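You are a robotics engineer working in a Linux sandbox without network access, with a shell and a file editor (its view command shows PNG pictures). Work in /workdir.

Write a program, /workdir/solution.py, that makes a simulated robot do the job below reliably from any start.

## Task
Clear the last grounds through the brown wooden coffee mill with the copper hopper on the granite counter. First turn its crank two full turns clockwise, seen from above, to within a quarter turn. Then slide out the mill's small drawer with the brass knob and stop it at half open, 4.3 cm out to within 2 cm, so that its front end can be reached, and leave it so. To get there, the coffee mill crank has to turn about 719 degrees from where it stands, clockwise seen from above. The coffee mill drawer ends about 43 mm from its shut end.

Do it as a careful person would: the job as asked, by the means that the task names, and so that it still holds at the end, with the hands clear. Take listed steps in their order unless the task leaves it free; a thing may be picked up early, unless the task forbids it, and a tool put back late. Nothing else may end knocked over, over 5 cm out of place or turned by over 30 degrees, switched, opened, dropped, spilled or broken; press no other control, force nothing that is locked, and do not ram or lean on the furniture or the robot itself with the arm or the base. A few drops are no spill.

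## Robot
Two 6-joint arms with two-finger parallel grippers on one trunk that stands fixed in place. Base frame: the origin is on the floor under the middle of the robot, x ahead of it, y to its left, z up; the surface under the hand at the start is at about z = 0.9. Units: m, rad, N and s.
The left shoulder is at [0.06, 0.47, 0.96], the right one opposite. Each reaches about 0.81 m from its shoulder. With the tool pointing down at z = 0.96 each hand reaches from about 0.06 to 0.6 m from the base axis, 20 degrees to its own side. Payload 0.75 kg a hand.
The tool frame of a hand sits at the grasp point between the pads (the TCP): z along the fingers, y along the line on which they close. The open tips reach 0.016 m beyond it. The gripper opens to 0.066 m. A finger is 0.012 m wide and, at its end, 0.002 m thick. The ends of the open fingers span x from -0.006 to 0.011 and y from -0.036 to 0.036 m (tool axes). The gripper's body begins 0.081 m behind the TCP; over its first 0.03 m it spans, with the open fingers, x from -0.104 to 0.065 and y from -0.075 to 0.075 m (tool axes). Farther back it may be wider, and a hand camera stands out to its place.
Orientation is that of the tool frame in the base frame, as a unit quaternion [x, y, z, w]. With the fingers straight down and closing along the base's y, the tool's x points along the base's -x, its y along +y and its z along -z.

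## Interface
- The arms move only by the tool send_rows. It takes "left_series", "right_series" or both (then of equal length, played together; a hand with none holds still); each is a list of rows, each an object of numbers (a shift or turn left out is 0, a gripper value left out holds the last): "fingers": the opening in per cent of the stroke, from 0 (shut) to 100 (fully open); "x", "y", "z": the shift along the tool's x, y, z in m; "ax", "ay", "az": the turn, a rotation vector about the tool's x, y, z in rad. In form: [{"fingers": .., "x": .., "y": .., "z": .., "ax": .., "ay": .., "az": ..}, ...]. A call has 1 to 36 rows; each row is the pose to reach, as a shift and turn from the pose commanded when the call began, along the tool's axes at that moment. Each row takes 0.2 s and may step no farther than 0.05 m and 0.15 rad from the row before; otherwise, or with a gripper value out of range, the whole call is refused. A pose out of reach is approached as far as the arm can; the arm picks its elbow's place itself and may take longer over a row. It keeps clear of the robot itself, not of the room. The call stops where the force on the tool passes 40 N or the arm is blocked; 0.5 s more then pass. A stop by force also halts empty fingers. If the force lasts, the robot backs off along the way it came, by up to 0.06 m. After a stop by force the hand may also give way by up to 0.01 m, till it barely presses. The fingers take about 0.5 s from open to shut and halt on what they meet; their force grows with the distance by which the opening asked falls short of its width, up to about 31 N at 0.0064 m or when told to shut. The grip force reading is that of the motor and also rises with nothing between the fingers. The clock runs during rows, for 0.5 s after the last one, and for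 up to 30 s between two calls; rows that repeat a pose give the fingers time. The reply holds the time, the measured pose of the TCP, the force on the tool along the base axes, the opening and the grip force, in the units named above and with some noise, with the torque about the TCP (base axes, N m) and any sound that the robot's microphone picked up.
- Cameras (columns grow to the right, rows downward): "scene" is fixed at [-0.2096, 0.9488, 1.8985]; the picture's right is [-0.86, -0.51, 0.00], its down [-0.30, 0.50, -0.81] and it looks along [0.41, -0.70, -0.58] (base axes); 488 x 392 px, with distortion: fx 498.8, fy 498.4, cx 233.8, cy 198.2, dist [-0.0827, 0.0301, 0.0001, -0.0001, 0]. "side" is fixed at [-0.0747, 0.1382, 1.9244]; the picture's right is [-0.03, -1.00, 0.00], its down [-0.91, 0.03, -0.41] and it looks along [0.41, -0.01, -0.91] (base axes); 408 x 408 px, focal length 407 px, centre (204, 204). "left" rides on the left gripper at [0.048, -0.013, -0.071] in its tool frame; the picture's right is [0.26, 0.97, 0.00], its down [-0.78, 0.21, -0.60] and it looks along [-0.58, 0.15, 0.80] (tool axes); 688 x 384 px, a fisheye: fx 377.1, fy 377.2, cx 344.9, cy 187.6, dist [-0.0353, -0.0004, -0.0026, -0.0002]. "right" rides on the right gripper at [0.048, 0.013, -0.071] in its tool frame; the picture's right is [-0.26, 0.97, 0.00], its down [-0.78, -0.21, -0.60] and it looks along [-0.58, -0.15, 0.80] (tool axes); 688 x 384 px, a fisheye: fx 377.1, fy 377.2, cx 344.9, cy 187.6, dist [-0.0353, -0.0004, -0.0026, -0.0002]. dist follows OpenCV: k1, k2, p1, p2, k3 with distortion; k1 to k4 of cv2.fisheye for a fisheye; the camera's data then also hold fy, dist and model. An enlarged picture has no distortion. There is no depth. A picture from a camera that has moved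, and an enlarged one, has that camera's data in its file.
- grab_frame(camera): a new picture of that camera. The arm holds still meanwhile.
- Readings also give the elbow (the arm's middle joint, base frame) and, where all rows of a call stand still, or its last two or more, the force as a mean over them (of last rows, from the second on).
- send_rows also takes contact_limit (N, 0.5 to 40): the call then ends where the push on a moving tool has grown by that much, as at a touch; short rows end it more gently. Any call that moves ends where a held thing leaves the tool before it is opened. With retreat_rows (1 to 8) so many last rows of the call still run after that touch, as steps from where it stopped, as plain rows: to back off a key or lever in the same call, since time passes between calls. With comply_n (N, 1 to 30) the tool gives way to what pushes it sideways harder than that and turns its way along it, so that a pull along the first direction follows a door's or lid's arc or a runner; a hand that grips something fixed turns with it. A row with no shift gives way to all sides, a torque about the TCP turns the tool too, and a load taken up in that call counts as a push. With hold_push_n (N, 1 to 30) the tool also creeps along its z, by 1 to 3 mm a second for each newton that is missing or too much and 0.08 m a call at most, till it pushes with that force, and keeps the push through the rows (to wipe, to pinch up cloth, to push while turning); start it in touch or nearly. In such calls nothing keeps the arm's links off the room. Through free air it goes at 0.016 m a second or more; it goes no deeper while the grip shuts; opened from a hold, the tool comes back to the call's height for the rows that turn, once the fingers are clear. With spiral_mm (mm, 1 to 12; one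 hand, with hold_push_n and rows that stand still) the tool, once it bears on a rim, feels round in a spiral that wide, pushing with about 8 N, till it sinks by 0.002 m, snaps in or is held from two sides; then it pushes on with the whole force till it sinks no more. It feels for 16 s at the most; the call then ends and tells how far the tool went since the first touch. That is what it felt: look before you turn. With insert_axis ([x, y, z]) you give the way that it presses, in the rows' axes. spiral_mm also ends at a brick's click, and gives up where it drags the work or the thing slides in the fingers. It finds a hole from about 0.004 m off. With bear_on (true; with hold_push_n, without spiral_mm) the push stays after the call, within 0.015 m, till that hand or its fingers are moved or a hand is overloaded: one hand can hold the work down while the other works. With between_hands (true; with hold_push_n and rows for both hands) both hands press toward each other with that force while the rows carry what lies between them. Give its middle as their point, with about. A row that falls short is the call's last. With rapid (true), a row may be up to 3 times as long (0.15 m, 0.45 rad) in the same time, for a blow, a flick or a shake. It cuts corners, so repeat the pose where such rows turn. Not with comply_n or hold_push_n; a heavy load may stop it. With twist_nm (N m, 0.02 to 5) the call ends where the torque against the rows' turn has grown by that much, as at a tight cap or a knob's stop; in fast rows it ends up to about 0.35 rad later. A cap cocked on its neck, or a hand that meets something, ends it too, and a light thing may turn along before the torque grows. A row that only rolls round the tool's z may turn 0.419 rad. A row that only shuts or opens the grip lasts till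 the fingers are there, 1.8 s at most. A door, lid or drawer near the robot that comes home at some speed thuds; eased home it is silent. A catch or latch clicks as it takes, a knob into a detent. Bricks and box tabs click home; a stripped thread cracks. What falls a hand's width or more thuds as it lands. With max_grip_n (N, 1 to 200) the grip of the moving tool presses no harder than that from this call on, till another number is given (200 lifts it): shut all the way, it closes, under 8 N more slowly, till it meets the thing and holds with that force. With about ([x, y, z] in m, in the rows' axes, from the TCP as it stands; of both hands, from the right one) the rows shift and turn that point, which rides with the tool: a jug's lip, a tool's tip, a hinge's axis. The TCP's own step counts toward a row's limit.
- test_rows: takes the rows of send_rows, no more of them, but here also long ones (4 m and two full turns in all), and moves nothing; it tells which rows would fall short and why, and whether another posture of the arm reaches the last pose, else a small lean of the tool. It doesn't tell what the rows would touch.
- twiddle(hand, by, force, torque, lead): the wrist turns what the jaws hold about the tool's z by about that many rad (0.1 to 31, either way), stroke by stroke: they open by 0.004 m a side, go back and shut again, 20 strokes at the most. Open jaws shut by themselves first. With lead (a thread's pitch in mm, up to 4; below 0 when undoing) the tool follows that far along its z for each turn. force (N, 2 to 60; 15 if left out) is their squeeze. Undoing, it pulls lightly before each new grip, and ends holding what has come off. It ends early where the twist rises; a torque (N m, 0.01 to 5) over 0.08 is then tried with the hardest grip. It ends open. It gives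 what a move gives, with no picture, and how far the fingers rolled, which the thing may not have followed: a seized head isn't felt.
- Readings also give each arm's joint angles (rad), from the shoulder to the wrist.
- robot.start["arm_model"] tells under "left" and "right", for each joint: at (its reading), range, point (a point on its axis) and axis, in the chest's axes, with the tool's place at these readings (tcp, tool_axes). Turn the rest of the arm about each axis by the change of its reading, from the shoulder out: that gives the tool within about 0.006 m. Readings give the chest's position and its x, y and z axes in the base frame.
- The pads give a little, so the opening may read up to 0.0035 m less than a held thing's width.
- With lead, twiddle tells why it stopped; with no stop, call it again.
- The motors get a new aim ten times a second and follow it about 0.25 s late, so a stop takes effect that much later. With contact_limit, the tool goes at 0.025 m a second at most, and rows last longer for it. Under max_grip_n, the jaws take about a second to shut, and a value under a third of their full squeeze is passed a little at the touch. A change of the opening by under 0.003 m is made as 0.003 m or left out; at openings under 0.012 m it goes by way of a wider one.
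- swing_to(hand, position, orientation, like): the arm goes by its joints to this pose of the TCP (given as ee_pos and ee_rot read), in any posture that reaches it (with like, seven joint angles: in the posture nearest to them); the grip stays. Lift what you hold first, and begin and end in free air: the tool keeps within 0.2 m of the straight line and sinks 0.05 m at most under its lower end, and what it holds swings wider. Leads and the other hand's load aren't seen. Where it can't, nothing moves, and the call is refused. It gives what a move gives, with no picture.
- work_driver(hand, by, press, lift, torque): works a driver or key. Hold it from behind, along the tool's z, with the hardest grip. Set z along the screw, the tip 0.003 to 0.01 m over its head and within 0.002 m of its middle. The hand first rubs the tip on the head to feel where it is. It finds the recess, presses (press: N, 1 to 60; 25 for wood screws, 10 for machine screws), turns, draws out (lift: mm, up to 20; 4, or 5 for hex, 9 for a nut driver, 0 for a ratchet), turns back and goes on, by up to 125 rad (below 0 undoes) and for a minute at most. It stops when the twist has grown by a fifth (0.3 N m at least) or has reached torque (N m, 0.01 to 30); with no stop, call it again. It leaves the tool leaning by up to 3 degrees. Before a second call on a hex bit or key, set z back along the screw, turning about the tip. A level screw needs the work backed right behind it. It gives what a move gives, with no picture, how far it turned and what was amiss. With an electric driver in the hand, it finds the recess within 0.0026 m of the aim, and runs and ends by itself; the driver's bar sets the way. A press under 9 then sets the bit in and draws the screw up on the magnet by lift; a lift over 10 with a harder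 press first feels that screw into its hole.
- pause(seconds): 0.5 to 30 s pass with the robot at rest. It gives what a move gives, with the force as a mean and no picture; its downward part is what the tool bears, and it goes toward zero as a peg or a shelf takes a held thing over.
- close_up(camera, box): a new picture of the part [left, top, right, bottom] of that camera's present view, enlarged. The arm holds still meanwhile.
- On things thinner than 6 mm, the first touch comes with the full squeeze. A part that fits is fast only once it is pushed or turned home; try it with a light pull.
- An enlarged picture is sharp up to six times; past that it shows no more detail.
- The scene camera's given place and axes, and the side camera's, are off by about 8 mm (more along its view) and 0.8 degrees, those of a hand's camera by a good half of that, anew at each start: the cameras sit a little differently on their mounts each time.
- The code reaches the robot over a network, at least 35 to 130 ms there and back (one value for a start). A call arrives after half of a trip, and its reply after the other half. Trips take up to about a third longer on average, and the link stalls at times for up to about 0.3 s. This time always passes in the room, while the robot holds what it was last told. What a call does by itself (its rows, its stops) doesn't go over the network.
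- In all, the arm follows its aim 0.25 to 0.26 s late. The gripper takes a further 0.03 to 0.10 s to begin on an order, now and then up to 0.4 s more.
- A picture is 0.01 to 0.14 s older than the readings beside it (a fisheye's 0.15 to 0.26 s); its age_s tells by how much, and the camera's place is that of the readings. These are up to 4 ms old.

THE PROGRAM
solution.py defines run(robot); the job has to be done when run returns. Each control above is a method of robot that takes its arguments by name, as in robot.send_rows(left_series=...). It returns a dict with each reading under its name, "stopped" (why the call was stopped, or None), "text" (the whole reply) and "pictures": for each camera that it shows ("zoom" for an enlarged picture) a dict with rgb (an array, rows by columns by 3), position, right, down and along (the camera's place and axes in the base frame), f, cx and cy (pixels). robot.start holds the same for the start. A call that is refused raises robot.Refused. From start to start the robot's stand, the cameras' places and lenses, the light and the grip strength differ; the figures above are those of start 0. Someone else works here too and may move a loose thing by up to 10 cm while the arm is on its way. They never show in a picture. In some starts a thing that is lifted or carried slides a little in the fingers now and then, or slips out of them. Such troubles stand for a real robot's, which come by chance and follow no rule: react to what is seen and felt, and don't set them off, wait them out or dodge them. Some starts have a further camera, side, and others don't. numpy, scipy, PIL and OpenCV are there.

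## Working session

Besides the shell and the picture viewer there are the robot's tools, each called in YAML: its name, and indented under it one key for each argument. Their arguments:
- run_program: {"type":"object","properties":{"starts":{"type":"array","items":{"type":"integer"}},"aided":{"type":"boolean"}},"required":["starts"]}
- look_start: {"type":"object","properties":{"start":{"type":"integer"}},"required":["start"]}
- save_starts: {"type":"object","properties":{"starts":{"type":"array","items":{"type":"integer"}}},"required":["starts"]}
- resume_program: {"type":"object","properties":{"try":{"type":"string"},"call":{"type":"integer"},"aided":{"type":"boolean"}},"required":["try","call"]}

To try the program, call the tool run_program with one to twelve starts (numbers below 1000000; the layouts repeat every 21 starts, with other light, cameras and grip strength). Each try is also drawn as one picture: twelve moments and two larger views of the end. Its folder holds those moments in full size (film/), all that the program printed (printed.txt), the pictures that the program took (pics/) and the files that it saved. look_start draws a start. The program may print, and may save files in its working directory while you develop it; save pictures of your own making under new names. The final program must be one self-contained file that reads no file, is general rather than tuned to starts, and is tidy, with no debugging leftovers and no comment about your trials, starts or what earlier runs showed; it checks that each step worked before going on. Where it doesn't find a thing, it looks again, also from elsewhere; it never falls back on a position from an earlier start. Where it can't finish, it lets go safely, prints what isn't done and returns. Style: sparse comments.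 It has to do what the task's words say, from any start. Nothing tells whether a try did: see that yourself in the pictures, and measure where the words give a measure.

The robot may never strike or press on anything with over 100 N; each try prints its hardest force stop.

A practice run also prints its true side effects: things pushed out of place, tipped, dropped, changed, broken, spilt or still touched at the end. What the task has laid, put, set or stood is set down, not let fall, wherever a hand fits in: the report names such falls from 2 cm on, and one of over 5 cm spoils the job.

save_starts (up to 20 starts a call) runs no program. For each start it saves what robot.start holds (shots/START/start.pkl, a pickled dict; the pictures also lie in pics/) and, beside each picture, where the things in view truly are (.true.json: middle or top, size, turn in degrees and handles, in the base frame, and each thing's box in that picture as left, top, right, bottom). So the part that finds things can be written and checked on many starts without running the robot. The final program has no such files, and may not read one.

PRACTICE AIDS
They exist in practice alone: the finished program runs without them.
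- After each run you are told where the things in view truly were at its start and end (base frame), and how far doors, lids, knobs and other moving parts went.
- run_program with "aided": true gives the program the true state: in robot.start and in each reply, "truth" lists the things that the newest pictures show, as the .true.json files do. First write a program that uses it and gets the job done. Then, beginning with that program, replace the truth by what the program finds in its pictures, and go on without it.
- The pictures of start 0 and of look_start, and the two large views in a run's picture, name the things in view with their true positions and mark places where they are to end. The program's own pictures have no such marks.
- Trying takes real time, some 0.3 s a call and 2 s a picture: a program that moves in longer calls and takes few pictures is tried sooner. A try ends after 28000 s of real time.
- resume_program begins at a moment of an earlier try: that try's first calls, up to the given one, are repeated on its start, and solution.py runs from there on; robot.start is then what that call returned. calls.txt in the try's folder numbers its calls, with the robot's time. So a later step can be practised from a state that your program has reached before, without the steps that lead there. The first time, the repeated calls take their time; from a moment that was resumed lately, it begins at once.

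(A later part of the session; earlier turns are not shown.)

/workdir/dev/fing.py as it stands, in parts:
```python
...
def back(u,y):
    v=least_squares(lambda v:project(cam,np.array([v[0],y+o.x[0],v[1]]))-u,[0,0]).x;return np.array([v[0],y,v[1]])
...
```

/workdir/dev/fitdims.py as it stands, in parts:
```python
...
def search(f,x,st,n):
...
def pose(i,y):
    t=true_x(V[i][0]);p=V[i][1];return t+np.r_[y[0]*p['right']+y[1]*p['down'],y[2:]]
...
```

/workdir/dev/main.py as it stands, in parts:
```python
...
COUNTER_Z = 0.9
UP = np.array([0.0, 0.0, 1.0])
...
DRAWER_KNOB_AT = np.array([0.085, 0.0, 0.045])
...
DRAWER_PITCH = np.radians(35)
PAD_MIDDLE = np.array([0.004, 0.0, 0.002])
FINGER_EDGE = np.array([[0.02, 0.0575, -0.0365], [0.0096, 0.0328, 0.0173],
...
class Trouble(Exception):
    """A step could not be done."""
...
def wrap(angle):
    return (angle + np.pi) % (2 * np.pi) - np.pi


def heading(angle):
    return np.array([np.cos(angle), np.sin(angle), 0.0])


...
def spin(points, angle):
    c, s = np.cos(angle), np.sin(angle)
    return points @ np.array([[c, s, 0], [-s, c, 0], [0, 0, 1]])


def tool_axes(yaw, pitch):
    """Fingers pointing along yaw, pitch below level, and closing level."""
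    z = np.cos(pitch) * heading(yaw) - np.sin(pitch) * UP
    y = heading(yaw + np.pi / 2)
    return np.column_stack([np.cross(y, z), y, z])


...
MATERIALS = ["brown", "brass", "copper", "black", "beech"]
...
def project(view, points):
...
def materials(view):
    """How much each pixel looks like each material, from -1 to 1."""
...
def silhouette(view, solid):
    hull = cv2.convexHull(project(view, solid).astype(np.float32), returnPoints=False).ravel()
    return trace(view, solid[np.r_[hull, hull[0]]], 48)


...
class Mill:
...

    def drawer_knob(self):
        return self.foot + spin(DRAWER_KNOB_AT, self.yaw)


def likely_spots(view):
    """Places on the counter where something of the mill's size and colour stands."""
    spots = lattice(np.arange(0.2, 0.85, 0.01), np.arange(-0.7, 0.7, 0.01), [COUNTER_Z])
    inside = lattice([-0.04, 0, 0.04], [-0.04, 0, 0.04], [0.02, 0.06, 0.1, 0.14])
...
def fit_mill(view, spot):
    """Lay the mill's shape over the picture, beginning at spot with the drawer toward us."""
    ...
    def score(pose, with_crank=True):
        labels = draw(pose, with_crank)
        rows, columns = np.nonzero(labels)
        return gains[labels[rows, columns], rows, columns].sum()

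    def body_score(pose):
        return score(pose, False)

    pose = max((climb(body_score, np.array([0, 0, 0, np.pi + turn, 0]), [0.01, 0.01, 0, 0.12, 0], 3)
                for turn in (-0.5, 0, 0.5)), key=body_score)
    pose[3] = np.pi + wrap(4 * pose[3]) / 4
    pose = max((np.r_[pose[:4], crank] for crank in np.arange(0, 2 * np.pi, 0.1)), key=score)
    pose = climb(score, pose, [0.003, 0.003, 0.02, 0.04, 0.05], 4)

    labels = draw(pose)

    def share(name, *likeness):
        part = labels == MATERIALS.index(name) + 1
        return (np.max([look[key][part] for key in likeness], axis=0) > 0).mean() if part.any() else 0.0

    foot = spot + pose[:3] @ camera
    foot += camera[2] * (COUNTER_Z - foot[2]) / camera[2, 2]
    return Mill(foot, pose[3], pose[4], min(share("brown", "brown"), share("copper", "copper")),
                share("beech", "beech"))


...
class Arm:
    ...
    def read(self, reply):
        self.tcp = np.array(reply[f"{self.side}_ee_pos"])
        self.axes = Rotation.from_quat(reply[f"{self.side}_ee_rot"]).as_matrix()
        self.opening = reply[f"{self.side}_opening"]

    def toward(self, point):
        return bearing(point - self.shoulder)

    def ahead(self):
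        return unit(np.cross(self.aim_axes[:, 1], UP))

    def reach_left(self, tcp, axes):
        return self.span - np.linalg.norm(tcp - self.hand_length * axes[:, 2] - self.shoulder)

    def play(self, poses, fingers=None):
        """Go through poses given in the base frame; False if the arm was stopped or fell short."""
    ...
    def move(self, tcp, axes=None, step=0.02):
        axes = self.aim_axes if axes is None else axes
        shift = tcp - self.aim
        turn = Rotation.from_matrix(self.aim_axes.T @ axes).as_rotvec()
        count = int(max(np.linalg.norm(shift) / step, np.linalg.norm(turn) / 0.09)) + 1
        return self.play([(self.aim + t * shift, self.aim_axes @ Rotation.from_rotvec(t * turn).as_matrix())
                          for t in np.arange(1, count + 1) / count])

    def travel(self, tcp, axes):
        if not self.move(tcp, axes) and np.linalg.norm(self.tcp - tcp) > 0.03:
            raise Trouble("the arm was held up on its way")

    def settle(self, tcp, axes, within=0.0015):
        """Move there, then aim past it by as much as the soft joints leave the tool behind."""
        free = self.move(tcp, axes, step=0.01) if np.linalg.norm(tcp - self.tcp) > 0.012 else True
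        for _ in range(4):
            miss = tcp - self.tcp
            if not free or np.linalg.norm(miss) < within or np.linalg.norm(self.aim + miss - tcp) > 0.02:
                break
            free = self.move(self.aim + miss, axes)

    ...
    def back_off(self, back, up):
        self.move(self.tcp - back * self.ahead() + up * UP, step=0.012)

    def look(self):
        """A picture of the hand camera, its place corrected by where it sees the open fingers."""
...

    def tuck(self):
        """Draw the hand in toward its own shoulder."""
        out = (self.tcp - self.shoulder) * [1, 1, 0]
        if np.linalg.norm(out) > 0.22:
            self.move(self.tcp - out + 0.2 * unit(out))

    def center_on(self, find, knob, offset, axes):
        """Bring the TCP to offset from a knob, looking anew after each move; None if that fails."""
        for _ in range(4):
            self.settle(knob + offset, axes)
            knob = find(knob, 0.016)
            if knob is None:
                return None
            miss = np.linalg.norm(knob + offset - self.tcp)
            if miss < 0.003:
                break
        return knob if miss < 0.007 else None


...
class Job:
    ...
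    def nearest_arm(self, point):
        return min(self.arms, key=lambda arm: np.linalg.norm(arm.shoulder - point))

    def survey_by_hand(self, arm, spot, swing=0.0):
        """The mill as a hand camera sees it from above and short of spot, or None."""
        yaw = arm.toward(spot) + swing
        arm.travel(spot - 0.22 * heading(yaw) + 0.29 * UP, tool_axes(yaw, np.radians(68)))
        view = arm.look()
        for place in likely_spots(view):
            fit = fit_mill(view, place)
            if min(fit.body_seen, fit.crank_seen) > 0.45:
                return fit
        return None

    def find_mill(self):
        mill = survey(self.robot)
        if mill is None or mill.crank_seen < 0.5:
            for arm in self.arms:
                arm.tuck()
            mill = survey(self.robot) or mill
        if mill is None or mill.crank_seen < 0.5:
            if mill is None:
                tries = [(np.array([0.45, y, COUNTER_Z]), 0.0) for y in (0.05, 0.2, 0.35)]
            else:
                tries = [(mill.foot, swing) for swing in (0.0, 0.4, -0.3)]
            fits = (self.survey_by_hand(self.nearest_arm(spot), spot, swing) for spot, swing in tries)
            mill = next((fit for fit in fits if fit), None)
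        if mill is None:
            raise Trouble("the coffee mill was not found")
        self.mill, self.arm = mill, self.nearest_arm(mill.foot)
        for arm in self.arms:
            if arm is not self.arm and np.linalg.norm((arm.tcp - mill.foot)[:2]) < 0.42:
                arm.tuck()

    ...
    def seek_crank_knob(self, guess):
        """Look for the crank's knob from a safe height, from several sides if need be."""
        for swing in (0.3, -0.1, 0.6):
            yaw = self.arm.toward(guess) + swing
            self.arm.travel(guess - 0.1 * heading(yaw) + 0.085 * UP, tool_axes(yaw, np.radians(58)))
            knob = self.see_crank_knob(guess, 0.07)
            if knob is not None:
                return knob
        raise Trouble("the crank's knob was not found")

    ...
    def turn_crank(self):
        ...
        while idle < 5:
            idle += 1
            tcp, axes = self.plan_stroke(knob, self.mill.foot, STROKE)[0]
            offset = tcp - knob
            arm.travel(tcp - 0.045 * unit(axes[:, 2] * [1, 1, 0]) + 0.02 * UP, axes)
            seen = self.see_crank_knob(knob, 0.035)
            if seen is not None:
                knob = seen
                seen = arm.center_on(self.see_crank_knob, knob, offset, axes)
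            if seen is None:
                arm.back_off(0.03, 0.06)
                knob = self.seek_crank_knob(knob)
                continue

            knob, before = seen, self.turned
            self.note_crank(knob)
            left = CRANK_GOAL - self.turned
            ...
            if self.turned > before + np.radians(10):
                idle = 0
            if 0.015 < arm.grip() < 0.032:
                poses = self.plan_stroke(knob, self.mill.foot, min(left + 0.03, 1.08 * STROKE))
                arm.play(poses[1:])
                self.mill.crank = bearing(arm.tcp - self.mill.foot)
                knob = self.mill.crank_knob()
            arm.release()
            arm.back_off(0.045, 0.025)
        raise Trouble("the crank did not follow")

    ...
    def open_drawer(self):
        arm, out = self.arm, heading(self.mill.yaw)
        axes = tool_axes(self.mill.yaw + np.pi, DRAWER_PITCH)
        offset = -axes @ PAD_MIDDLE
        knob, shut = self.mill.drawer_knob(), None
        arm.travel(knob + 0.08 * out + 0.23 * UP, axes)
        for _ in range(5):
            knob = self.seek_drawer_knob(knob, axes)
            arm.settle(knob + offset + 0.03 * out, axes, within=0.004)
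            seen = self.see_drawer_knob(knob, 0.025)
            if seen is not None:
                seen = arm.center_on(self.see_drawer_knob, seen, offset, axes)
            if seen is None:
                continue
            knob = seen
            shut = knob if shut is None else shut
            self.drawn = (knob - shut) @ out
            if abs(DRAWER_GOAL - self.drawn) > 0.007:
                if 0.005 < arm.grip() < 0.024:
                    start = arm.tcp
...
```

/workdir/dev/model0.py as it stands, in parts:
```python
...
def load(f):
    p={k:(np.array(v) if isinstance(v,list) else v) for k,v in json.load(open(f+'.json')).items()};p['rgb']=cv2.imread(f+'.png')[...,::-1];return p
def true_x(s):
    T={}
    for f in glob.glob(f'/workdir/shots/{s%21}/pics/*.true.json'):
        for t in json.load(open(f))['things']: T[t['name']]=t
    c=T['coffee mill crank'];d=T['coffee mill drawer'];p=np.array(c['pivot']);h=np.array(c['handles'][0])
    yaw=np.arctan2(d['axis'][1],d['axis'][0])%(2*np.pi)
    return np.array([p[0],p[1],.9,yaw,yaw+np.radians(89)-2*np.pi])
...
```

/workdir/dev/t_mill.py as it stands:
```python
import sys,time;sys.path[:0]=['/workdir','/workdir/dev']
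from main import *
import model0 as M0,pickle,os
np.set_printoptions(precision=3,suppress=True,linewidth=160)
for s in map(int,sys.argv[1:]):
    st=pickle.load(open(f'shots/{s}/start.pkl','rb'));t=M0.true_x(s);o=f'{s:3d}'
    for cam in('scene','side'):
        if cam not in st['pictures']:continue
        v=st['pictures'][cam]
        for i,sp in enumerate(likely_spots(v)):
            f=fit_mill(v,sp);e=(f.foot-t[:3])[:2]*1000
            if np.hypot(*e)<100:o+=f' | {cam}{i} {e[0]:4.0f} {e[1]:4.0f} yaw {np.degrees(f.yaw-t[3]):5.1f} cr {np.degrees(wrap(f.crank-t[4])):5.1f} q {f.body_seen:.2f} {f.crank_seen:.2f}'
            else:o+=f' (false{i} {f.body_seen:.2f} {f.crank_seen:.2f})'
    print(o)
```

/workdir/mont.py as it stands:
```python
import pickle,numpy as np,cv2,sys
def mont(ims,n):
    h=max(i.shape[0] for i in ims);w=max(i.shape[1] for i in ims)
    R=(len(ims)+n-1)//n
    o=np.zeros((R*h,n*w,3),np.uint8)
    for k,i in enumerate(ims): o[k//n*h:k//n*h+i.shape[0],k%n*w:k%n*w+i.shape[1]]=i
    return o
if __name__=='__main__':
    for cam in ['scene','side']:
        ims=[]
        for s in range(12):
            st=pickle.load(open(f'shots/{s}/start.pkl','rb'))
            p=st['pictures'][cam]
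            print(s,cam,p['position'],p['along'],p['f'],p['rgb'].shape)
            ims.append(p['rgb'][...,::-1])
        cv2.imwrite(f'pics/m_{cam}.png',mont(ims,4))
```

```bash
cd /workdir && python3 - <<'E'
import sys;sys.path[:0]=['/workdir','/workdir/dev']
from main import *
import model0 as M0,pickle
from mont import mont
class R:pass
r=R();r.start=pickle.load(open('shots/0/start.pkl','rb'))
a=Arm(r,'left');print(a.shoulder,a.span,a.hand_length)
ims=[]
for s in (18,26,31,36,38,39):
    st=pickle.load(open(f'shots/{s}/start.pkl','rb'));t=M0.true_x(s);v=st['pictures']['scene']
    c=project(v,t[:3]+.1*UP);k=2.6
    A=np.array([[k,0,150-k*c[0]],[0,k,150-k*c[1]]])
    L=materials(v);lab=np.zeros_like(v['rgb'])
    for n,col in(('brown',(0,60,120)),('copper',(0,120,255)),('beech',(150,255,255)),('brass',(0,255,0)),('black',(90,90,90))):lab[L[n]>0]=col
    ims.append(np.vstack([cv2.warpAffine(np.ascontiguousarray(v['rgb'][...,::-1]),A,(300,300),flags=cv2.INTER_CUBIC),cv2.warpAffine(lab,A,(300,300),flags=0)])[:, 40:260])
cv2.imwrite('pics/a.png',mont(ims,6))
for s in range(21):
    t=M0.true_x(s);print(s,t[:2],'%.0f'%np.degrees(t[3]),'L %.3f R %.3f'%(np.hypot(t[0]-.06,t[1]-.47),np.hypot(t[0]-.06,t[1]+.47)))
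E
python3 dev/t_mill.py 18 26 31 36 38 39
```

```text
[0.06   0.4699 0.96  ] 0.6058301368470909 0.1997065096585487
0 [0.411 0.059] 178 L 0.540 R 0.635
1 [0.432 0.07 ] 185 L 0.546 R 0.656
2 [0.422 0.137] 183 L 0.492 R 0.707
3 [0.405 0.092] 182 L 0.512 R 0.659
4 [0.456 0.038] 181 L 0.586 R 0.644
5 [0.447 0.12 ] 183 L 0.522 R 0.706
6 [0.497 0.085] 185 L 0.582 R 0.706
7 [0.441 0.096] 179 L 0.534 R 0.682
8 [0.482 0.061] 178 L 0.588 R 0.678
9 [0.52  0.107] 175 L 0.586 R 0.738
10 [0.428 0.054] 182 L 0.555 R 0.640
11 [0.494 0.052] 173 L 0.603 R 0.679
12 [0.436 0.067] 183 L 0.551 R 0.656
13 [0.446 0.087] 183 L 0.544 R 0.678
14 [0.504 0.085] 173 L 0.588 R 0.711
15 [0.469 0.149] 177 L 0.520 R 0.742
16 [0.485 0.114] 174 L 0.554 R 0.722
17 [0.463 0.101] 182 L 0.546 R 0.699
18 [0.446 0.126] 186 L 0.517 R 0.710
19 [0.492 0.183] 185 L 0.519 R 0.783
20 [0.492 0.13 ] 183 L 0.550 R 0.739
 18 | scene0    2   -8 yaw  -0.0 cr  -0.3 q 0.52 0.92 | side0    1   22 yaw   0.5 cr  -0.3 q 0.79 0.93
 26 | scene0   15   13 yaw  -8.6 cr   2.6 q 0.52 0.91 | scene1    3   19 yaw  -8.6 cr   5.1 q 0.53 0.89 | side0    1   -5 yaw   0.0 cr  -1.0 q 0.89 0.89
 31 | scene0   20  -47 yaw  -9.2 cr   0.9 q 0.34 0.83 | scene1   11  -41 yaw  16.1 cr   1.2 q 0.39 0.84 | side0    5   -4 yaw   0.6 cr   0.1 q 0.92 0.92 | side1   -6   -7 yaw  -1.7 cr   0.9 q 0.91 0.93
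 36 | scene0    2   27 yaw  -8.6 cr   6.7 q 0.33 0.96 | scene1  -16    1 yaw  12.0 cr  17.5 q 0.47 0.83 | side0    1   18 yaw   0.6 cr  -0.4 q 0.89 0.99
 38 | scene0   -4   24 yaw  -3.4 cr   0.5 q 0.61 0.81 | scene1  -16   33 yaw  -5.2 cr   0.9 q 0.63 0.83 | side0    0   10 yaw   0.9 cr  -3.1 q 0.73 0.63
 39 | scene0   -5    4 yaw  -6.1 cr   2.2 q 0.56 0.91 | scene1  -14    7 yaw -11.8 cr   1.8 q 0.60 0.93 | side0    9   -0 yaw   0.5 cr   0.8 q 0.87 0.92 | side1  -13   -9 yaw  -2.9 cr   5.8 q 0.89 0.92
```

View /workdir/pics/a.png

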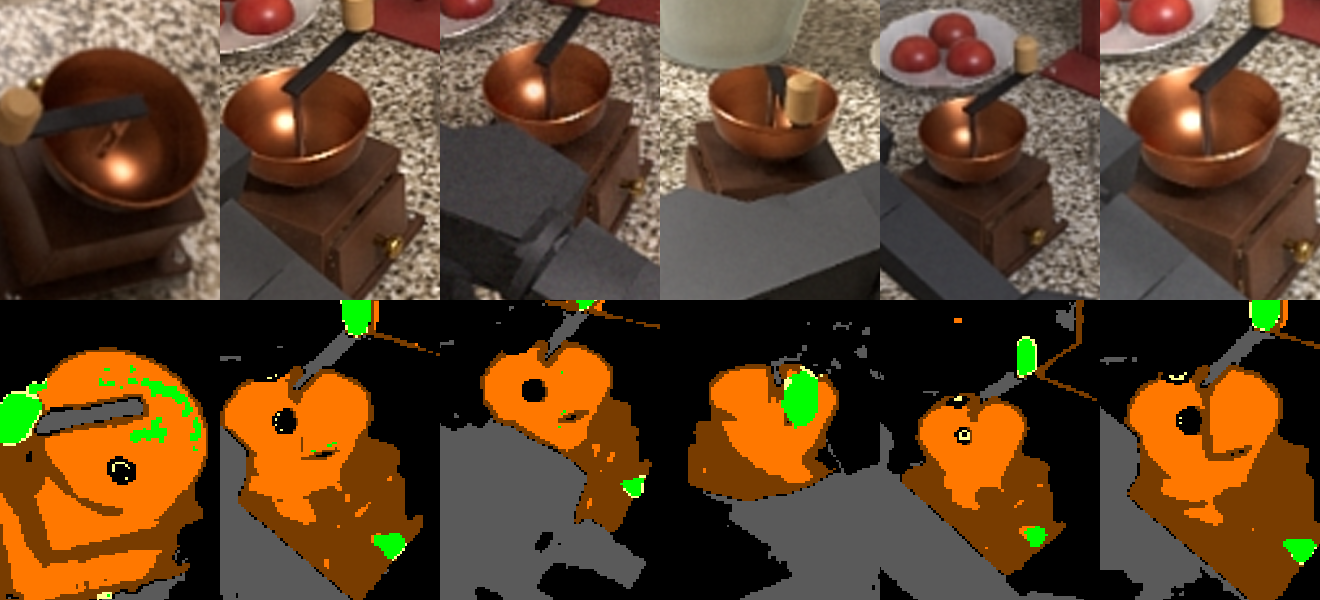

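```bash
cd /workdir && cp dev/main.py dev/main_v1.py && python3 - <<'E'
s=open('dev/main.py').read()
def rep(a,b):
    global s
    assert s.count(a)==1,(s.count(a),a)
    s=s.replace(a,b)
rep('''PAD_MIDDLE = np''','''CRANK_SLACK = np.array([0.0035, 0.0035, 0.005])
DRAWER_SLACK = np.array([0.003, 0.004, 0.003])
PAD_MIDDLE = np''')
rep('''    def drawer_knob(self):
        return self.foot + spin(DRAWER_KNOB_AT, self.yaw)
''','''    def drawer_knob(self):
        return self.foot + spin(DRAWER_KNOB_AT, self.yaw)


def clarity(mill):
    return min(mill.body_seen, mill.crank_seen) if mill else -1.0
''')
rep('''    return Mill(foot, pose[3], pose[4], min(share("brown", "brown"), share("copper", "copper")),
                share("beech", "beech"))
''','''    return Mill(foot, facing_us(pose[3]), pose[4], min(share("brown"), share("copper")), share("beech"))
''')
rep('''    def share(name, *likeness):
        part = labels == MATERIALS.index(name) + 1
        return (np.max([look[key][part] for key in likeness], axis=0) > 0).mean() if part.any() else 0.0
''','''    def share(name):
        part = labels == MATERIALS.index(name) + 1
        return (look[name][part] > 0).mean() if part.any() else 0.0
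''')
rep('''    pose[3] = np.pi + wrap(4 * pose[3]) / 4
''','''    pose[3] = facing_us(pose[3])
''')
rep('''        return score(pose, False)
''','''        return score(pose, False)

    def facing_us(yaw):
        return np.pi + wrap(4 * yaw) / 4
''')
rep('''    def settle(self, tcp, axes, within=0.0015):''','''    def settle(self, tcp, axes, slack):''')
rep('''np.linalg.norm(miss) < within or''','''np.linalg.norm(miss / slack) < 1 or''')
rep('''        self.move(self.tcp - back * self.ahead() + up * UP, step=0.012)
''','''        """Rise first, since the hand sags as it draws back."""
        count = int(max(back, up) / 0.012) + 2
        self.play([(self.tcp - t * t * back * self.ahead() + t * (2 - t) * up * UP, self.aim_axes)
                   for t in np.arange(1, count + 1) / count])
''')
rep('''    def tuck(self):''','''    def hover(self, point, back, up, swing, pitch):
        """Face a point from above and short of it, as steeply as the reach allows."""
        yaw = self.toward(point) + swing
        tcp = point - back * heading(yaw) + up * UP
        while pitch > 0.7 and self.reach_left(tcp, tool_axes(yaw, pitch)) < 0.015:
            pitch -= 0.03
        self.travel(tcp, tool_axes(yaw, pitch))

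    def tuck(self):''')
rep('''    def center_on(self, find, knob, offset, axes):''','''    def center_on(self, find, knob, offset, axes, slack):''')
rep('''            self.settle(knob + offset, axes)
''','''            self.settle(knob + offset, axes, 0.7 * slack)
''')
rep('''            miss = np.linalg.norm(knob + offset - self.tcp)
            if miss < 0.003:
                break
        return knob if miss < 0.007 else None
''','''            miss = np.linalg.norm((knob + offset - self.tcp) / slack)
            if miss < 1:
                break
        return knob if miss < 2 else None
''')
a=s.index('    def survey_by_hand');b=s.index('        self.mill, self.arm = mill, self.nearest_arm')
s=s[:a]+'''    def survey_by_hand(self, spot, swing):
        """The mill as a hand camera sees it when facing spot, or None."""
        arm = self.nearest_arm(spot)
        arm.hover(spot, 0.22, 0.29, swing, np.radians(68))
        view = arm.look()
        return max((fit_mill(view, place) for place in likely_spots(view)), key=clarity, default=None)

    def find_mill(self):
        mill = survey(self.robot)
        if clarity(mill) < 0.65:
            for arm in self.arms:
                arm.tuck()
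            mill = max(mill, survey(self.robot), key=clarity)
        for y, swing in ((0.15, 0.2), (0.01, 0.4), (0.4, 0.0)):
            if clarity(mill) < 0.65:
                spot = mill.foot if mill and mill.body_seen > 0.45 else np.array([0.45, y, COUNTER_Z])
                mill = max(mill, self.survey_by_hand(spot, swing), key=clarity)
        if clarity(mill) < 0.45:
            raise Trouble("the coffee mill was not found")
'''+s[b:]
rep('''            yaw = self.arm.toward(guess) + swing
            self.arm.travel(guess - 0.1 * heading(yaw) + 0.085 * UP, tool_axes(yaw, np.radians(58)))
''','''            self.arm.hover(guess, 0.1, 0.085, swing, np.radians(58))
''')
rep('''seen = arm.center_on(self.see_crank_knob, knob, offset, axes)''','''seen = arm.center_on(self.see_crank_knob, knob, offset, axes, CRANK_SLACK)''')
rep('''seen = arm.center_on(self.see_drawer_knob, seen, offset, axes)''','''seen = arm.center_on(self.see_drawer_knob, seen, offset, axes, DRAWER_SLACK)''')
rep('''axes, within=0.004)''','''axes, 1.5 * DRAWER_SLACK)''')
rep('''            arm.back_off(0.045, 0.025)''','''            arm.back_off(0.045, 0.03)''')
open('dev/main.py','w').write(s)
E
cat > dev/force_hand.py <<'E'


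def survey(robot):return None
E
cat dev/main.py dev/dbg.py dev/force_hand.py > solution.py
cat > dev/report.py <<'E'
import re,sys,glob,numpy as np
for f in sorted(glob.glob(f'/workdir/runs/{sys.argv[1]}*/dbg.txt')):
    prev=None;back=[];F=[];n=0;none=0;ops=[];fits=[]
    L=open(f).read().split('\n')
    for l in L:
        if l.startswith('  play'):
            n+=1;w=l.split();c=float(w[-2]) if w[-2]!='None' else None;op=float(re.search(r'op ([\d.-]+)',l)[1])
            F.append(np.linalg.norm(eval(re.search(r'F (\[.*?\])',l)[1])))
            if prev is not None and c is not None and op>0.05 and abs(c-prev)>2:back.append((w[2],round(c-prev)))
            if int(w[3])>2 and op<0.05:ops.append(round(op*1000))
            prev=c
        if l.startswith('see') and 'None vs' in l:none+=1
        if l.startswith('fit'):fits.append(l[4:])
    print(f.split('/')[3],'plays',n,'looks',sum(l.startswith('see') for l in L),'unseen',none,'maxF %.0f'%max(F),'open-hand moves',back,'\n   held',ops,'\n   cam',[l[4:] for l in L if l.startswith('cam')][-1:],fits)
E
```

```text
(no output)
```

run_program:
  starts: [32,19,36,25]
  aided: true

```text
start 32: the program ran to its end; ended at 235 s after 180 calls; force stops 0; side effects: none; picture: runs/008_start32/film.png
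truly, at the start (base frame, m): coffee mill crank middle [0.484, -0.022, 1.089], turned to 1.0 degrees (shut 0.0, open 360.0); coffee mill drawer middle [0.466, 0.055, 0.938], slid to 0.0 (shut 0.0, open 0.085); pomegranate press lever middle [0.49, -0.33, 1.25], turned to -0.0 degrees (shut 0.0, open 65.0); herb spinner crank middle [0.582, 0.444, 1.053], turned to -0.0 degrees (shut 0.0, open 360.0); green sponge middle [0.301, -0.65, 0.915]; herb spinner lid middle [0.59, 0.444, 1.039], turned to -0.0 degrees (shut 0.0, open 100.0); scrubbing brush middle [0.511, 0.627, 0.942], turned -97.0 degrees; herb spinner basket middle [0.59, 0.443, 0.955], turned to -0.0 degrees (shut 0.0, open 360.0); herb spinner middle [0.59, 0.443, 0.965], turned 173.0 degrees; herb qutab middle [0.491, -0.669, 0.911]; qutab plate middle [0.487, -0.702, 0.909], turned 173.0 degrees; tumble dryer program dial middle [0.301, -0.354, 0.776], turned to -0.0 degrees (shut 0.0, open 315.0); herb qutab middle [0.482, -0.736, 0.911]; juice glass middle [0.422, -0.131, 0.943], turned 173.0 degrees
truly, at the end (base frame, m): coffee mill crank middle [0.484, -0.022, 1.089], turned to 720.9 degrees (shut 0.0, open 360.0); coffee mill drawer middle [0.423, 0.06, 0.938], slid to 0.0432 (shut 0.0, open 0.085); pomegranate press lever middle [0.49, -0.33, 1.25], turned to -0.0 degrees (shut 0.0, open 65.0); green sponge middle [0.301, -0.65, 0.915]; juice glass middle [0.422, -0.131, 0.943], turned 173.0 degrees; herb qutab middle [0.491, -0.669, 0.911]; tumble dryer program dial middle [0.301, -0.354, 0.776], turned to -0.0 degrees (shut 0.0, open 315.0); qutab plate middle [0.487, -0.702, 0.909], turned 173.0 degrees; herb qutab middle [0.482, -0.736, 0.911]
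truly, parts that move: coffee mill crank turns from 0 (shut) to 360 (open) degrees: 1 at the start, 1 to 720.9 on the way, 720.9 at the end; coffee mill drawer slides from 0 (shut) to 85 (open) mm: 0 at the start, 0 to 43.2 on the way, 43.2 at the end; pomegranate press lever turns from 0 (shut) to 65 (open) degrees: -0 at the start, -0 to -0 on the way, -0 at the end; herb spinner crank turns from 0 (shut) to 360 (open) degrees: -0 at the start, -0 to -0 on the way, -0 at the end; herb spinner lid turns from 0 (shut) to 100 (open) degrees: -0 at the start, -0 to -0 on the way, -0 at the end; herb spinner basket turns from 0 (shut) to 360 (open) degrees: -0 at the start, -0 to -0 on the way, -0 at the end; tumble dryer program dial turns from 0 (shut) to 315 (open) degrees: -0 at the start, -0 to -0 on the way, -0 at the end; tumble dryer water tank slides from 0 (shut) to 200 (open) mm: 0 at the start, 0 to 0 on the way, 0 at the end
see beech 0.016 None vs true None
see beech 0.016 None vs true None
Crank turned 720 degrees, drawer out 44 mm.

start 19: the program ran to its end; ended at 212 s after 151 calls; force stops 0; side effects: none; picture: runs/008_start19/film.png
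truly, at the start (base frame, m): coffee mill crank middle [0.498, 0.109, 1.089], turned to 1.0 degrees (shut 0.0, open 360.0); coffee mill drawer middle [0.463, 0.181, 0.938], slid to 0.0 (shut 0.0, open 0.085); green sponge middle [0.449, -0.543, 0.915]; scrubbing brush middle [0.389, 0.75, 0.942], turned -85.0 degrees; herb spinner crank middle [0.497, 0.586, 1.053], turned to -0.0 degrees (shut 0.0, open 360.0); herb spinner lid middle [0.505, 0.587, 1.039], turned to -0.0 degrees (shut 0.0, open 100.0); herb spinner basket middle [0.505, 0.586, 0.955], turned to -0.0 degrees (shut 0.0, open 360.0); herb spinner middle [0.505, 0.586, 0.965], turned -175.0 degrees; pomegranate press lever middle [0.567, -0.191, 1.25], turned to -0.0 degrees (shut 0.0, open 65.0); domed griddle dial middle [0.171, -0.791, 0.934], turned to 0.0 degrees (shut 0.0, open 150.0); herb qutab middle [0.638, -0.523, 0.911]; qutab plate middle [0.641, -0.556, 0.909], turned -175.0 degrees; herb qutab middle [0.644, -0.589, 0.911]; tumble dryer program dial middle [0.387, -0.253, 0.776], turned to -0.0 degrees (shut 0.0, open 315.0)
truly, at the end (base frame, m): coffee mill crank middle [0.5, 0.11, 1.089], turned to 719.4 degrees (shut 0.0, open 360.0); coffee mill drawer middle [0.422, 0.177, 0.938], slid to 0.0417 (shut 0.0, open 0.085); green sponge middle [0.449, -0.543, 0.915]; juice glass middle [0.46, -0.01, 0.943], turned -175.0 degrees; domed griddle dial middle [0.171, -0.791, 0.934], turned to 0.0 degrees (shut 0.0, open 150.0); pomegranate press lever middle [0.567, -0.191, 1.25], turned to -0.0 degrees (shut 0.0, open 65.0)
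truly, parts that move: coffee mill crank turns from 0 (shut) to 360 (open) degrees: 1 at the start, 1 to 719.4 on the way, 719.4 at the end; coffee mill drawer slides from 0 (shut) to 85 (open) mm: 0 at the start, 0 to 41.7 on the way, 41.7 at the end; herb spinner crank turns from 0 (shut) to 360 (open) degrees: -0 at the start, -0 to -0 on the way, -0 at the end; herb spinner lid turns from 0 (shut) to 100 (open) degrees: -0 at the start, -0 to -0 on the way, -0 at the end; herb spinner basket turns from 0 (shut) to 360 (open) degrees: -0 at the start, -0 to -0 on the way, -0 at the end; pomegranate press lever turns from 0 (shut) to 65 (open) degrees: -0 at the start, -0 to -0 on the way, -0 at the end; domed griddle dial turns from 0 (shut) to 150 (open) degrees: 0 at the start, 0 to 0 on the way, 0 at the end; tumble dryer program dial turns from 0 (shut) to 315 (open) degrees: -0 at the start, -0 to -0 on the way, -0 at the end
Crank turned 718 degrees, drawer out 42 mm.

start 36: the program ran to its end; ended at 194 s after 152 calls; force stops 0; side effects: none; picture: runs/008_start36/film.png
truly, at the start (base frame, m): coffee mill crank middle [0.464, 0.075, 1.089], turned to 1.0 degrees (shut 0.0, open 360.0); coffee mill drawer middle [0.441, 0.151, 0.938], slid to 0.0 (shut 0.0, open 0.085); green sponge middle [0.324, -0.564, 0.915]; pomegranate press lever middle [0.491, -0.232, 1.25], turned to -0.0 degrees (shut 0.0, open 65.0); herb qutab middle [0.514, -0.57, 0.911]; qutab plate middle [0.512, -0.604, 0.909], turned 177.0 degrees; herb qutab middle [0.51, -0.637, 0.911]; juice glass middle [0.41, -0.038, 0.943], turned 177.0 degrees; herb spinner crank middle [0.531, 0.547, 1.053], turned to -0.0 degrees (shut 0.0, open 360.0)
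truly, at the end (base frame, m): coffee mill crank middle [0.465, 0.075, 1.089], turned to 720.6 degrees (shut 0.0, open 360.0); coffee mill drawer middle [0.398, 0.153, 0.938], slid to 0.0429 (shut 0.0, open 0.085); green sponge middle [0.324, -0.564, 0.915]; juice glass middle [0.41, -0.038, 0.943], turned 177.0 degrees; pomegranate press lever middle [0.491, -0.232, 1.25], turned to -0.0 degrees (shut 0.0, open 65.0); herb qutab middle [0.514, -0.57, 0.911]; qutab plate middle [0.512, -0.604, 0.909], turned 177.0 degrees; herb qutab middle [0.51, -0.637, 0.911]
truly, parts that move: coffee mill crank turns from 0 (shut) to 360 (open) degrees: 1 at the start, 1 to 720.6 on the way, 720.6 at the end; coffee mill drawer slides from 0 (shut) to 85 (open) mm: 0 at the start, 0 to 42.9 on the way, 42.9 at the end; pomegranate press lever turns from 0 (shut) to 65 (open) degrees: -0 at the start, -0 to -0 on the way, -0 at the end; herb spinner crank turns from 0 (shut) to 360 (open) degrees: -0 at the start, -0 to -0 on the way, -0 at the end; herb spinner lid turns from 0 (shut) to 100 (open) degrees: -0 at the start, -0 to -0 on the way, -0 at the end; tumble dryer program dial turns from 0 (shut) to 315 (open) degrees: -0 at the start, -0 to -0 on the way, -0 at the end; herb spinner basket turns from 0 (shut) to 360 (open) degrees: -0 at the start, -0 to -0 on the way, -0 at the end; tumble dryer water tank slides from 0 (shut) to 200 (open) mm: 0 at the start, 0 to 0 on the way, 0 at the end
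Crank turned 720 degrees, drawer out 44 mm.

start 25: the program ran to its end; ended at 84 s after 59 calls; force stops 0; side effects: none; picture: runs/008_start25/film.png
truly, at the start (base frame, m): coffee mill crank middle [0.455, -0.036, 1.089], turned to 1.0 degrees (shut 0.0, open 360.0); coffee mill drawer middle [0.427, 0.038, 0.938], slid to 0.0 (shut 0.0, open 0.085); herb spinner crank middle [0.492, 0.439, 1.053], turned to -0.0 degrees (shut 0.0, open 360.0); herb spinner lid middle [0.5, 0.44, 1.039], turned to -0.0 degrees (shut 0.0, open 100.0); pomegranate press lever middle [0.501, -0.341, 1.25], turned to -0.0 degrees (shut 0.0, open 65.0); scrubbing brush middle [0.398, 0.611, 0.942], turned -89.0 degrees; herb spinner basket middle [0.5, 0.439, 0.955], turned to -0.0 degrees (shut 0.0, open 360.0); herb spinner middle [0.5, 0.439, 0.965], turned -179.0 degrees; juice glass middle [0.408, -0.152, 0.943], turned -179.0 degrees; tumble dryer water tank middle [0.397, -0.204, 0.768], slid to 0.0 (shut 0.0, open 0.2)
truly, at the end (base frame, m): coffee mill crank middle [0.525, 0.065, 1.089], turned to 249.8 degrees (shut 0.0, open 360.0); coffee mill drawer middle [0.427, 0.038, 0.938], slid to 0.0 (shut 0.0, open 0.085); pomegranate press lever middle [0.501, -0.341, 1.25], turned to -0.0 degrees (shut 0.0, open 65.0); coffee bean cup middle [0.705, 0.062, 0.935], turned -179.0 degrees; juice glass middle [0.408, -0.152, 0.943], turned -179.0 degrees; herb spinner crank middle [0.492, 0.439, 1.053], turned to -0.0 degrees (shut 0.0, open 360.0); herb spinner lid middle [0.5, 0.44, 1.039], turned to -0.0 degrees (shut 0.0, open 100.0); rinsed bunch of coriander middle [0.751, 0.278, 0.915], turned -178.0 degrees; skimmer middle [0.841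, 0.064, 1.397], turned -174.0 degrees; herb spinner basket middle [0.5, 0.439, 0.955], turned to -0.0 degrees (shut 0.0, open 360.0); herb spinner middle [0.5, 0.439, 0.965], turned -179.0 degrees; rinsed bunch of coriander middle [0.75, 0.322, 0.915], turned 179.0 degrees; wooden spatula middle [0.838, 0.163, 1.421], turned -179.0 degrees; pomegranate half middle [0.696, -0.218, 0.92], turned -89.0 degrees; herb plate middle [0.752, 0.322, 0.909], turned -179.0 degrees; pomegranate half middle [0.76, -0.18, 0.92], turned 151.0 degrees
truly, parts that move: coffee mill crank turns from 0 (shut) to 360 (open) degrees: 1 at the start, 1 to 251.7 on the way, 249.8 at the end; coffee mill drawer slides from 0 (shut) to 85 (open) mm: 0 at the start, 0 to 0 on the way, 0 at the end; herb spinner crank turns from 0 (shut) to 360 (open) degrees: -0 at the start, -0 to -0 on the way, -0 at the end; herb spinner lid turns from 0 (shut) to 100 (open) degrees: -0 at the start, -0 to -0 on the way, -0 at the end; pomegranate press lever turns from 0 (shut) to 65 (open) degrees: -0 at the start, -0 to -0 on the way, -0 at the end; herb spinner basket turns from 0 (shut) to 360 (open) degrees: -0 at the start, -0 to -0 on the way, -0 at the end; tumble dryer water tank slides from 0 (shut) to 200 (open) mm: 0 at the start, 0 to 0 on the way, 0 at the end; tumble dryer program dial turns from 0 (shut) to 315 (open) degrees: -0 at the start, -0 to -0 on the way, -0 at the end
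Not done: turn the crank, open the drawer (row 1 steps farther than a row can; nothing moved).
Crank turned 252 degrees, drawer out 0 mm.
```

```bash
cd /workdir && python3 dev/report.py 008; cut -c1-200 runs/008_start25/dbg.txt | tail -12; grep -n -B7 -A3 "None vs" runs/008_start32/dbg.txt | cut -c1-200; python3 - <<'E'
import sys;sys.path[:0]=['/workdir','/workdir/dev']
from main import *
import pickle
from mont import mont
L=pickle.load(open('runs/008_start32/knobs.pkl','rb'))
ims=[]
for i,(v,solid,m,g,d,k,t) in enumerate(L):
    if k is None:
        for j in (i-1,i):
            v,solid,m,g,d,k,t=L[j]
            im=np.ascontiguousarray(v['rgb'][...,::-1]).copy()
            for u in project(v,silhouette(v,solid+(g if k is None else k))[0]):cv2.circle(im,tuple(np.round(u).astype(int)),1,(255,255,0),-1)
            ims.append(im)
        ims.append(np.repeat(((materials(v)['beech']+1)*127).astype(np.uint8)[...,None],3,2))
cv2.imwrite('pics/a.png',cv2.resize(mont(ims,3),None,fx=.7,fy=.7,interpolation=cv2.INTER_AREA))
E
```

```text
008_start19 plays 118 looks 32 unseen 0 maxF 25 open-hand moves [] 
   held [22, 22, 22, 23, 24, 24, 23, 23, 23, 24, 25, 25, 16, 16, 16] 
   cam ['[ 6.1 -4.8 -6.5] 0.7577551'] ['[517.8 185.4 900. ] 185.4 -89.3 0.81 0.86', '[507.2 185.4 900. ] 186.0 -22.0 0.83 0.00', '[513.7 186.4 900. ] 185.2 27.2 0.82 0.00']
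008_start25 plays 45 looks 11 unseen 0 maxF 36 open-hand moves [] 
   held [24, 23, 23, 23] 
   cam ['[ 2.2  4.2 -7.2] 0.75121254'] ['[478.3  54.4 900. ] 184.0 -88.6 0.66 0.48', '[478.7  54.7 900. ] 184.6 -89.3 0.65 0.47', '[481.5  52.5 900. ] 211.5 -89.6 0.63 0.48', '[473.9  50.6 900. ] 184.6 -86.4 0.79 0.91', '[472.3  51.5 900. ] 185.2 -22.7 0.79 0.00', '[459.   48.7 900. ] 184.6 -31.3 0.80 0.00']
008_start32 plays 136 looks 42 unseen 2 maxF 34 open-hand moves [] 
   held [25, 26, 24, 25, 24, 23, 26, 26, 23, 24, 23, 23, 15, 15, 15] 
   cam ['[ 2.   0.6 -1.3] 0.70426023'] ['[487.6  35.3 900. ] 175.1 -84.6 0.55 0.00', '[500.7  39.2 900. ] 137.6 -97.9 0.54 0.00', '[515.5  26.3 900. ] 138.7 -97.9 0.54 0.00', '[486.5  41.9 900. ] 175.1 -91.4 0.75 0.93', '[476.3  43.3 900. ] 174.8 -17.7 0.76 0.00', '[489.4  42.3 900. ] 175.7 -92.1 0.75 0.92']
008_start36 plays 118 looks 33 unseen 0 maxF 22 open-hand moves [] 
   held [22, 26, 23, 25, 26, 24, 24, 26, 23, 25, 26, 25, 15, 15, 15] 
   cam ['[  4.8  -0.6 -10.5] 0.74718416'] ['[455.2 135.6 900. ] 176.6 -90.4 0.78 0.89', '[451.5 135.9 900. ] 177.1 -42.4 0.79 0.00']
see beech 0.035 [-0.3  8.2  1.9] vs true [ 2.4 -0.7  2.3]
  play l 75.2 5 None tcp [ 540.2   65.5 1102.1] err [-3.1 -0.3 -6.2] F [-17.7, 17.4, -7.7] op 0.066 q [0.846, 0.452, 0.0, 1.079, -0.654, 0.848, 0.815] 251.6 0.0
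  play l 76.0 1 None tcp [ 543.8   64.4 1108.7] err [-2.7 -1.7 -5.8] F [-17.6, 18.9, -9.8] op 0.066 q [0.841, 0.463, 0.0, 1.044, -0.637, 0.857, 0.787] 251.6 0.0
see beech 0.016 [-1.3 -1.9 -1.6] vs true [ 1.1 -2.6  0.7]
turned 251.6 251.6 foot [456.5  36.5 900.6]
  play l 77.6 2 0 tcp [ 543.9   64.5 1109.1] err [-2.6 -1.6 -5.4] F [-14.9, 17.3, -1.3] op 0.0228 q [0.838, 0.463, 0.0, 1.038, -0.625, 0.86, 0.778] 249.8 0.0
Not done: turn the crank, open the drawer (row 1 steps farther than a row can; nothing moved).
  play l 78.5 1 None tcp [ 543.9   64.5 1109.1] err [0. 0. 0.] F [-3.3, 4.2, 3.0] op 0.0228 q [0.838, 0.463, 0.0, 1.038, -0.627, 0.862, 0.778] 249.8 0.0
  play l 80.0 1 100 tcp [ 544.3   64.6 1109.1] err [0.4 0.1 0. ] F [-1.4, 3.2, 2.1] op 0.0655 q [0.84, 0.464, 0.0, 1.038, -0.635, 0.862, 0.782] 249.8 0.0
  play l 81.6 5 None tcp [ 505.8   72.  1099.1] err [  4.8  -4.8 -22. ] F [16.2, -19.7, 6.2] op 0.0655 q [0.892, 0.36, 0.0, 1.222, -0.696, 0.866, 0.873] 249.8 0.0
  play l 83.8 8 None tcp [ 498.3   72.2 1166.1] err [  2.1  -2.5 -13.9] F [-4.3, 8.5, -8.1] op 0.0655 q [0.906, 0.36, 0.0, 1.004, -0.616, 1.035, 0.728] 249.8 0.0
Crank turned 252 degrees, drawer out 0 mm.
56-  play l 55.6 1 None tcp [ 505.   135.7 1108.2] err [ 1.1 -0.2 -0.1] F [6.6, -0.8, 7.9] op 0.0232 q [0.476, 0.236, 0.0, 1.339, 0.63, 0.92, -0.901] 178.1 0.0
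57-  play l 58.0 1 100 tcp [ 505.   135.7 1108.2] err [ 1.1 -0.2 -0.1] F [0.9, 0.2, 1.0] op 0.0658 q [0.476, 0.236, 0.0, 1.339, 0.628, 0.92, -0.901] 178.1 0.0
58-  play l 59.5 5 None tcp [ 492.3  173.3 1124.3] err [  5.8  -3.4 -13.9] F [16.3, -7.9, 5.7] op 0.0658 q [0.41, 0.15, 0.0, 1.389, 0.632, 1.005, -0.922] 178.1 0.0
59-  play l 62.4 11 None tcp [ 460.5  150.8 1122. ] err [-1.9  1.4 -3.1] F [-9.2, 12.9, -7.7] op 0.0658 q [0.855, 0.077, 0.0, 1.504, -0.628, 0.911, 0.869] 178.1 0.0
60-see beech 0.035 [-4.   0.4 -1.5] vs true [-0.4  1.2 -2.5]
61-  play l 64.1 5 None tcp [ 500.   141.8 1099.7] err [-2.5  1.  -3.8] F [-13.3, 11.3, -5.9] op 0.0658 q [0.799, 0.197, 0.0, 1.417, -0.611, 0.859, 0.838] 178.1 0.0
62-  play l 64.9 1 None tcp [ 503.1  139.  1103.7] err [-1.9 -0.8 -3.6] F [-12.2, 12.1, -7.8] op 0.0658 q [0.798, 0.208, 0.0, 1.393, -0.602, 0.862, 0.824] 178.1 0.0
63:see beech 0.016 None vs true None
64-  play l 67.0 7 None tcp [ 478.2  139.2 1148.7] err [  4.5  -5.8 -15. ] F [14.1, -13.2, 6.6] op 0.0658 q [0.841, 0.166, 0.0, 1.292, -0.564, 1.026, 0.757] 178.1 0.0
65-  play l 68.4 4 None tcp [ 409.4  168.5 1163.4] err [  3.1  -6.2 -16.1] F [-1.1, 1.4, -8.3] op 0.0658 q [0.82, 0.073, 0.0, 1.227, -0.26, 1.375, 0.457] 178.1 0.0
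66-see beech 0.07 [-7.7 -2.1  1.6] vs true [-8.1 -0.9 -0.9]
--
68-see beech 0.035 [11.1 -0.1 -1.5] vs true [ 2.9 -1.  -2.5]
69-  play l 71.8 6 None tcp [ 502.6  138.8 1099.3] err [-3.3  0.3 -4.2] F [-12.9, 10.5, -6.1] op 0.0658 q [0.798, 0.211, 0.0, 1.4, -0.6, 0.86, 0.815] 178.1 0.0
70-  play l 72.6 1 None tcp [ 506.3  137.8 1104.2] err [-2.9 -0.4 -3.6] F [-13.3, 12.7, -8.5] op 0.0658 q [0.792, 0.218, 0.0, 1.375, -0.59, 0.864, 0.798] 178.1 0.0
71-see beech 0.016 [-2.7  2.4  0.7] vs true [ 0.3  1.4 -1.8]
72-  play l 73.5 1 None tcp [ 506.1  137.8 1103.2] err [-0.  -3.6 -4.6] F [6.1, -7.4, 6.2] op 0.0658 q [0.792, 0.218, 0.0, 1.377, -0.588, 0.866, 0.796] 178.1 0.0
73-  play l 74.3 1 None tcp [ 505.5  139.6 1095.5] err [  2.3  -4.9 -13.3] F [11.9, -13.6, 6.4] op 0.0658 q [0.791, 0.218, 0.0, 1.396, -0.588, 0.857, 0.799] 178.1 0.0
74-  play l 75.2 1 None tcp [ 503.8  141.3 1095.9] err [  2.9  -4.6 -21.6] F [3.7, -2.3, -5.9] op 0.0658 q [0.791, 0.215, 0.0, 1.396, -0.583, 0.869, 0.792] 178.0 0.0
75:see beech 0.016 None vs true None
76-  play l 77.2 7 None tcp [ 479.5  142.  1141.5] err [  5.   -5.7 -14.4] F [14.4, -13.1, 6.9] op 0.0658 q [0.833, 0.154, 0.0, 1.333, -0.562, 0.986, 0.756] 178.0 0.0
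77-  play l 78.6 4 None tcp [ 413.4  166.3 1163.4] err [  3.7  -6.1 -16.1] F [-1.3, 0.4, -9.8] op 0.0658 q [0.817, 0.091, 0.0, 1.204, -0.255, 1.379, 0.457] 178.0 0.0
78-see beech 0.07 [-11.6   0.2   2.8] vs true [-8.6 -0.9  0.3]
```

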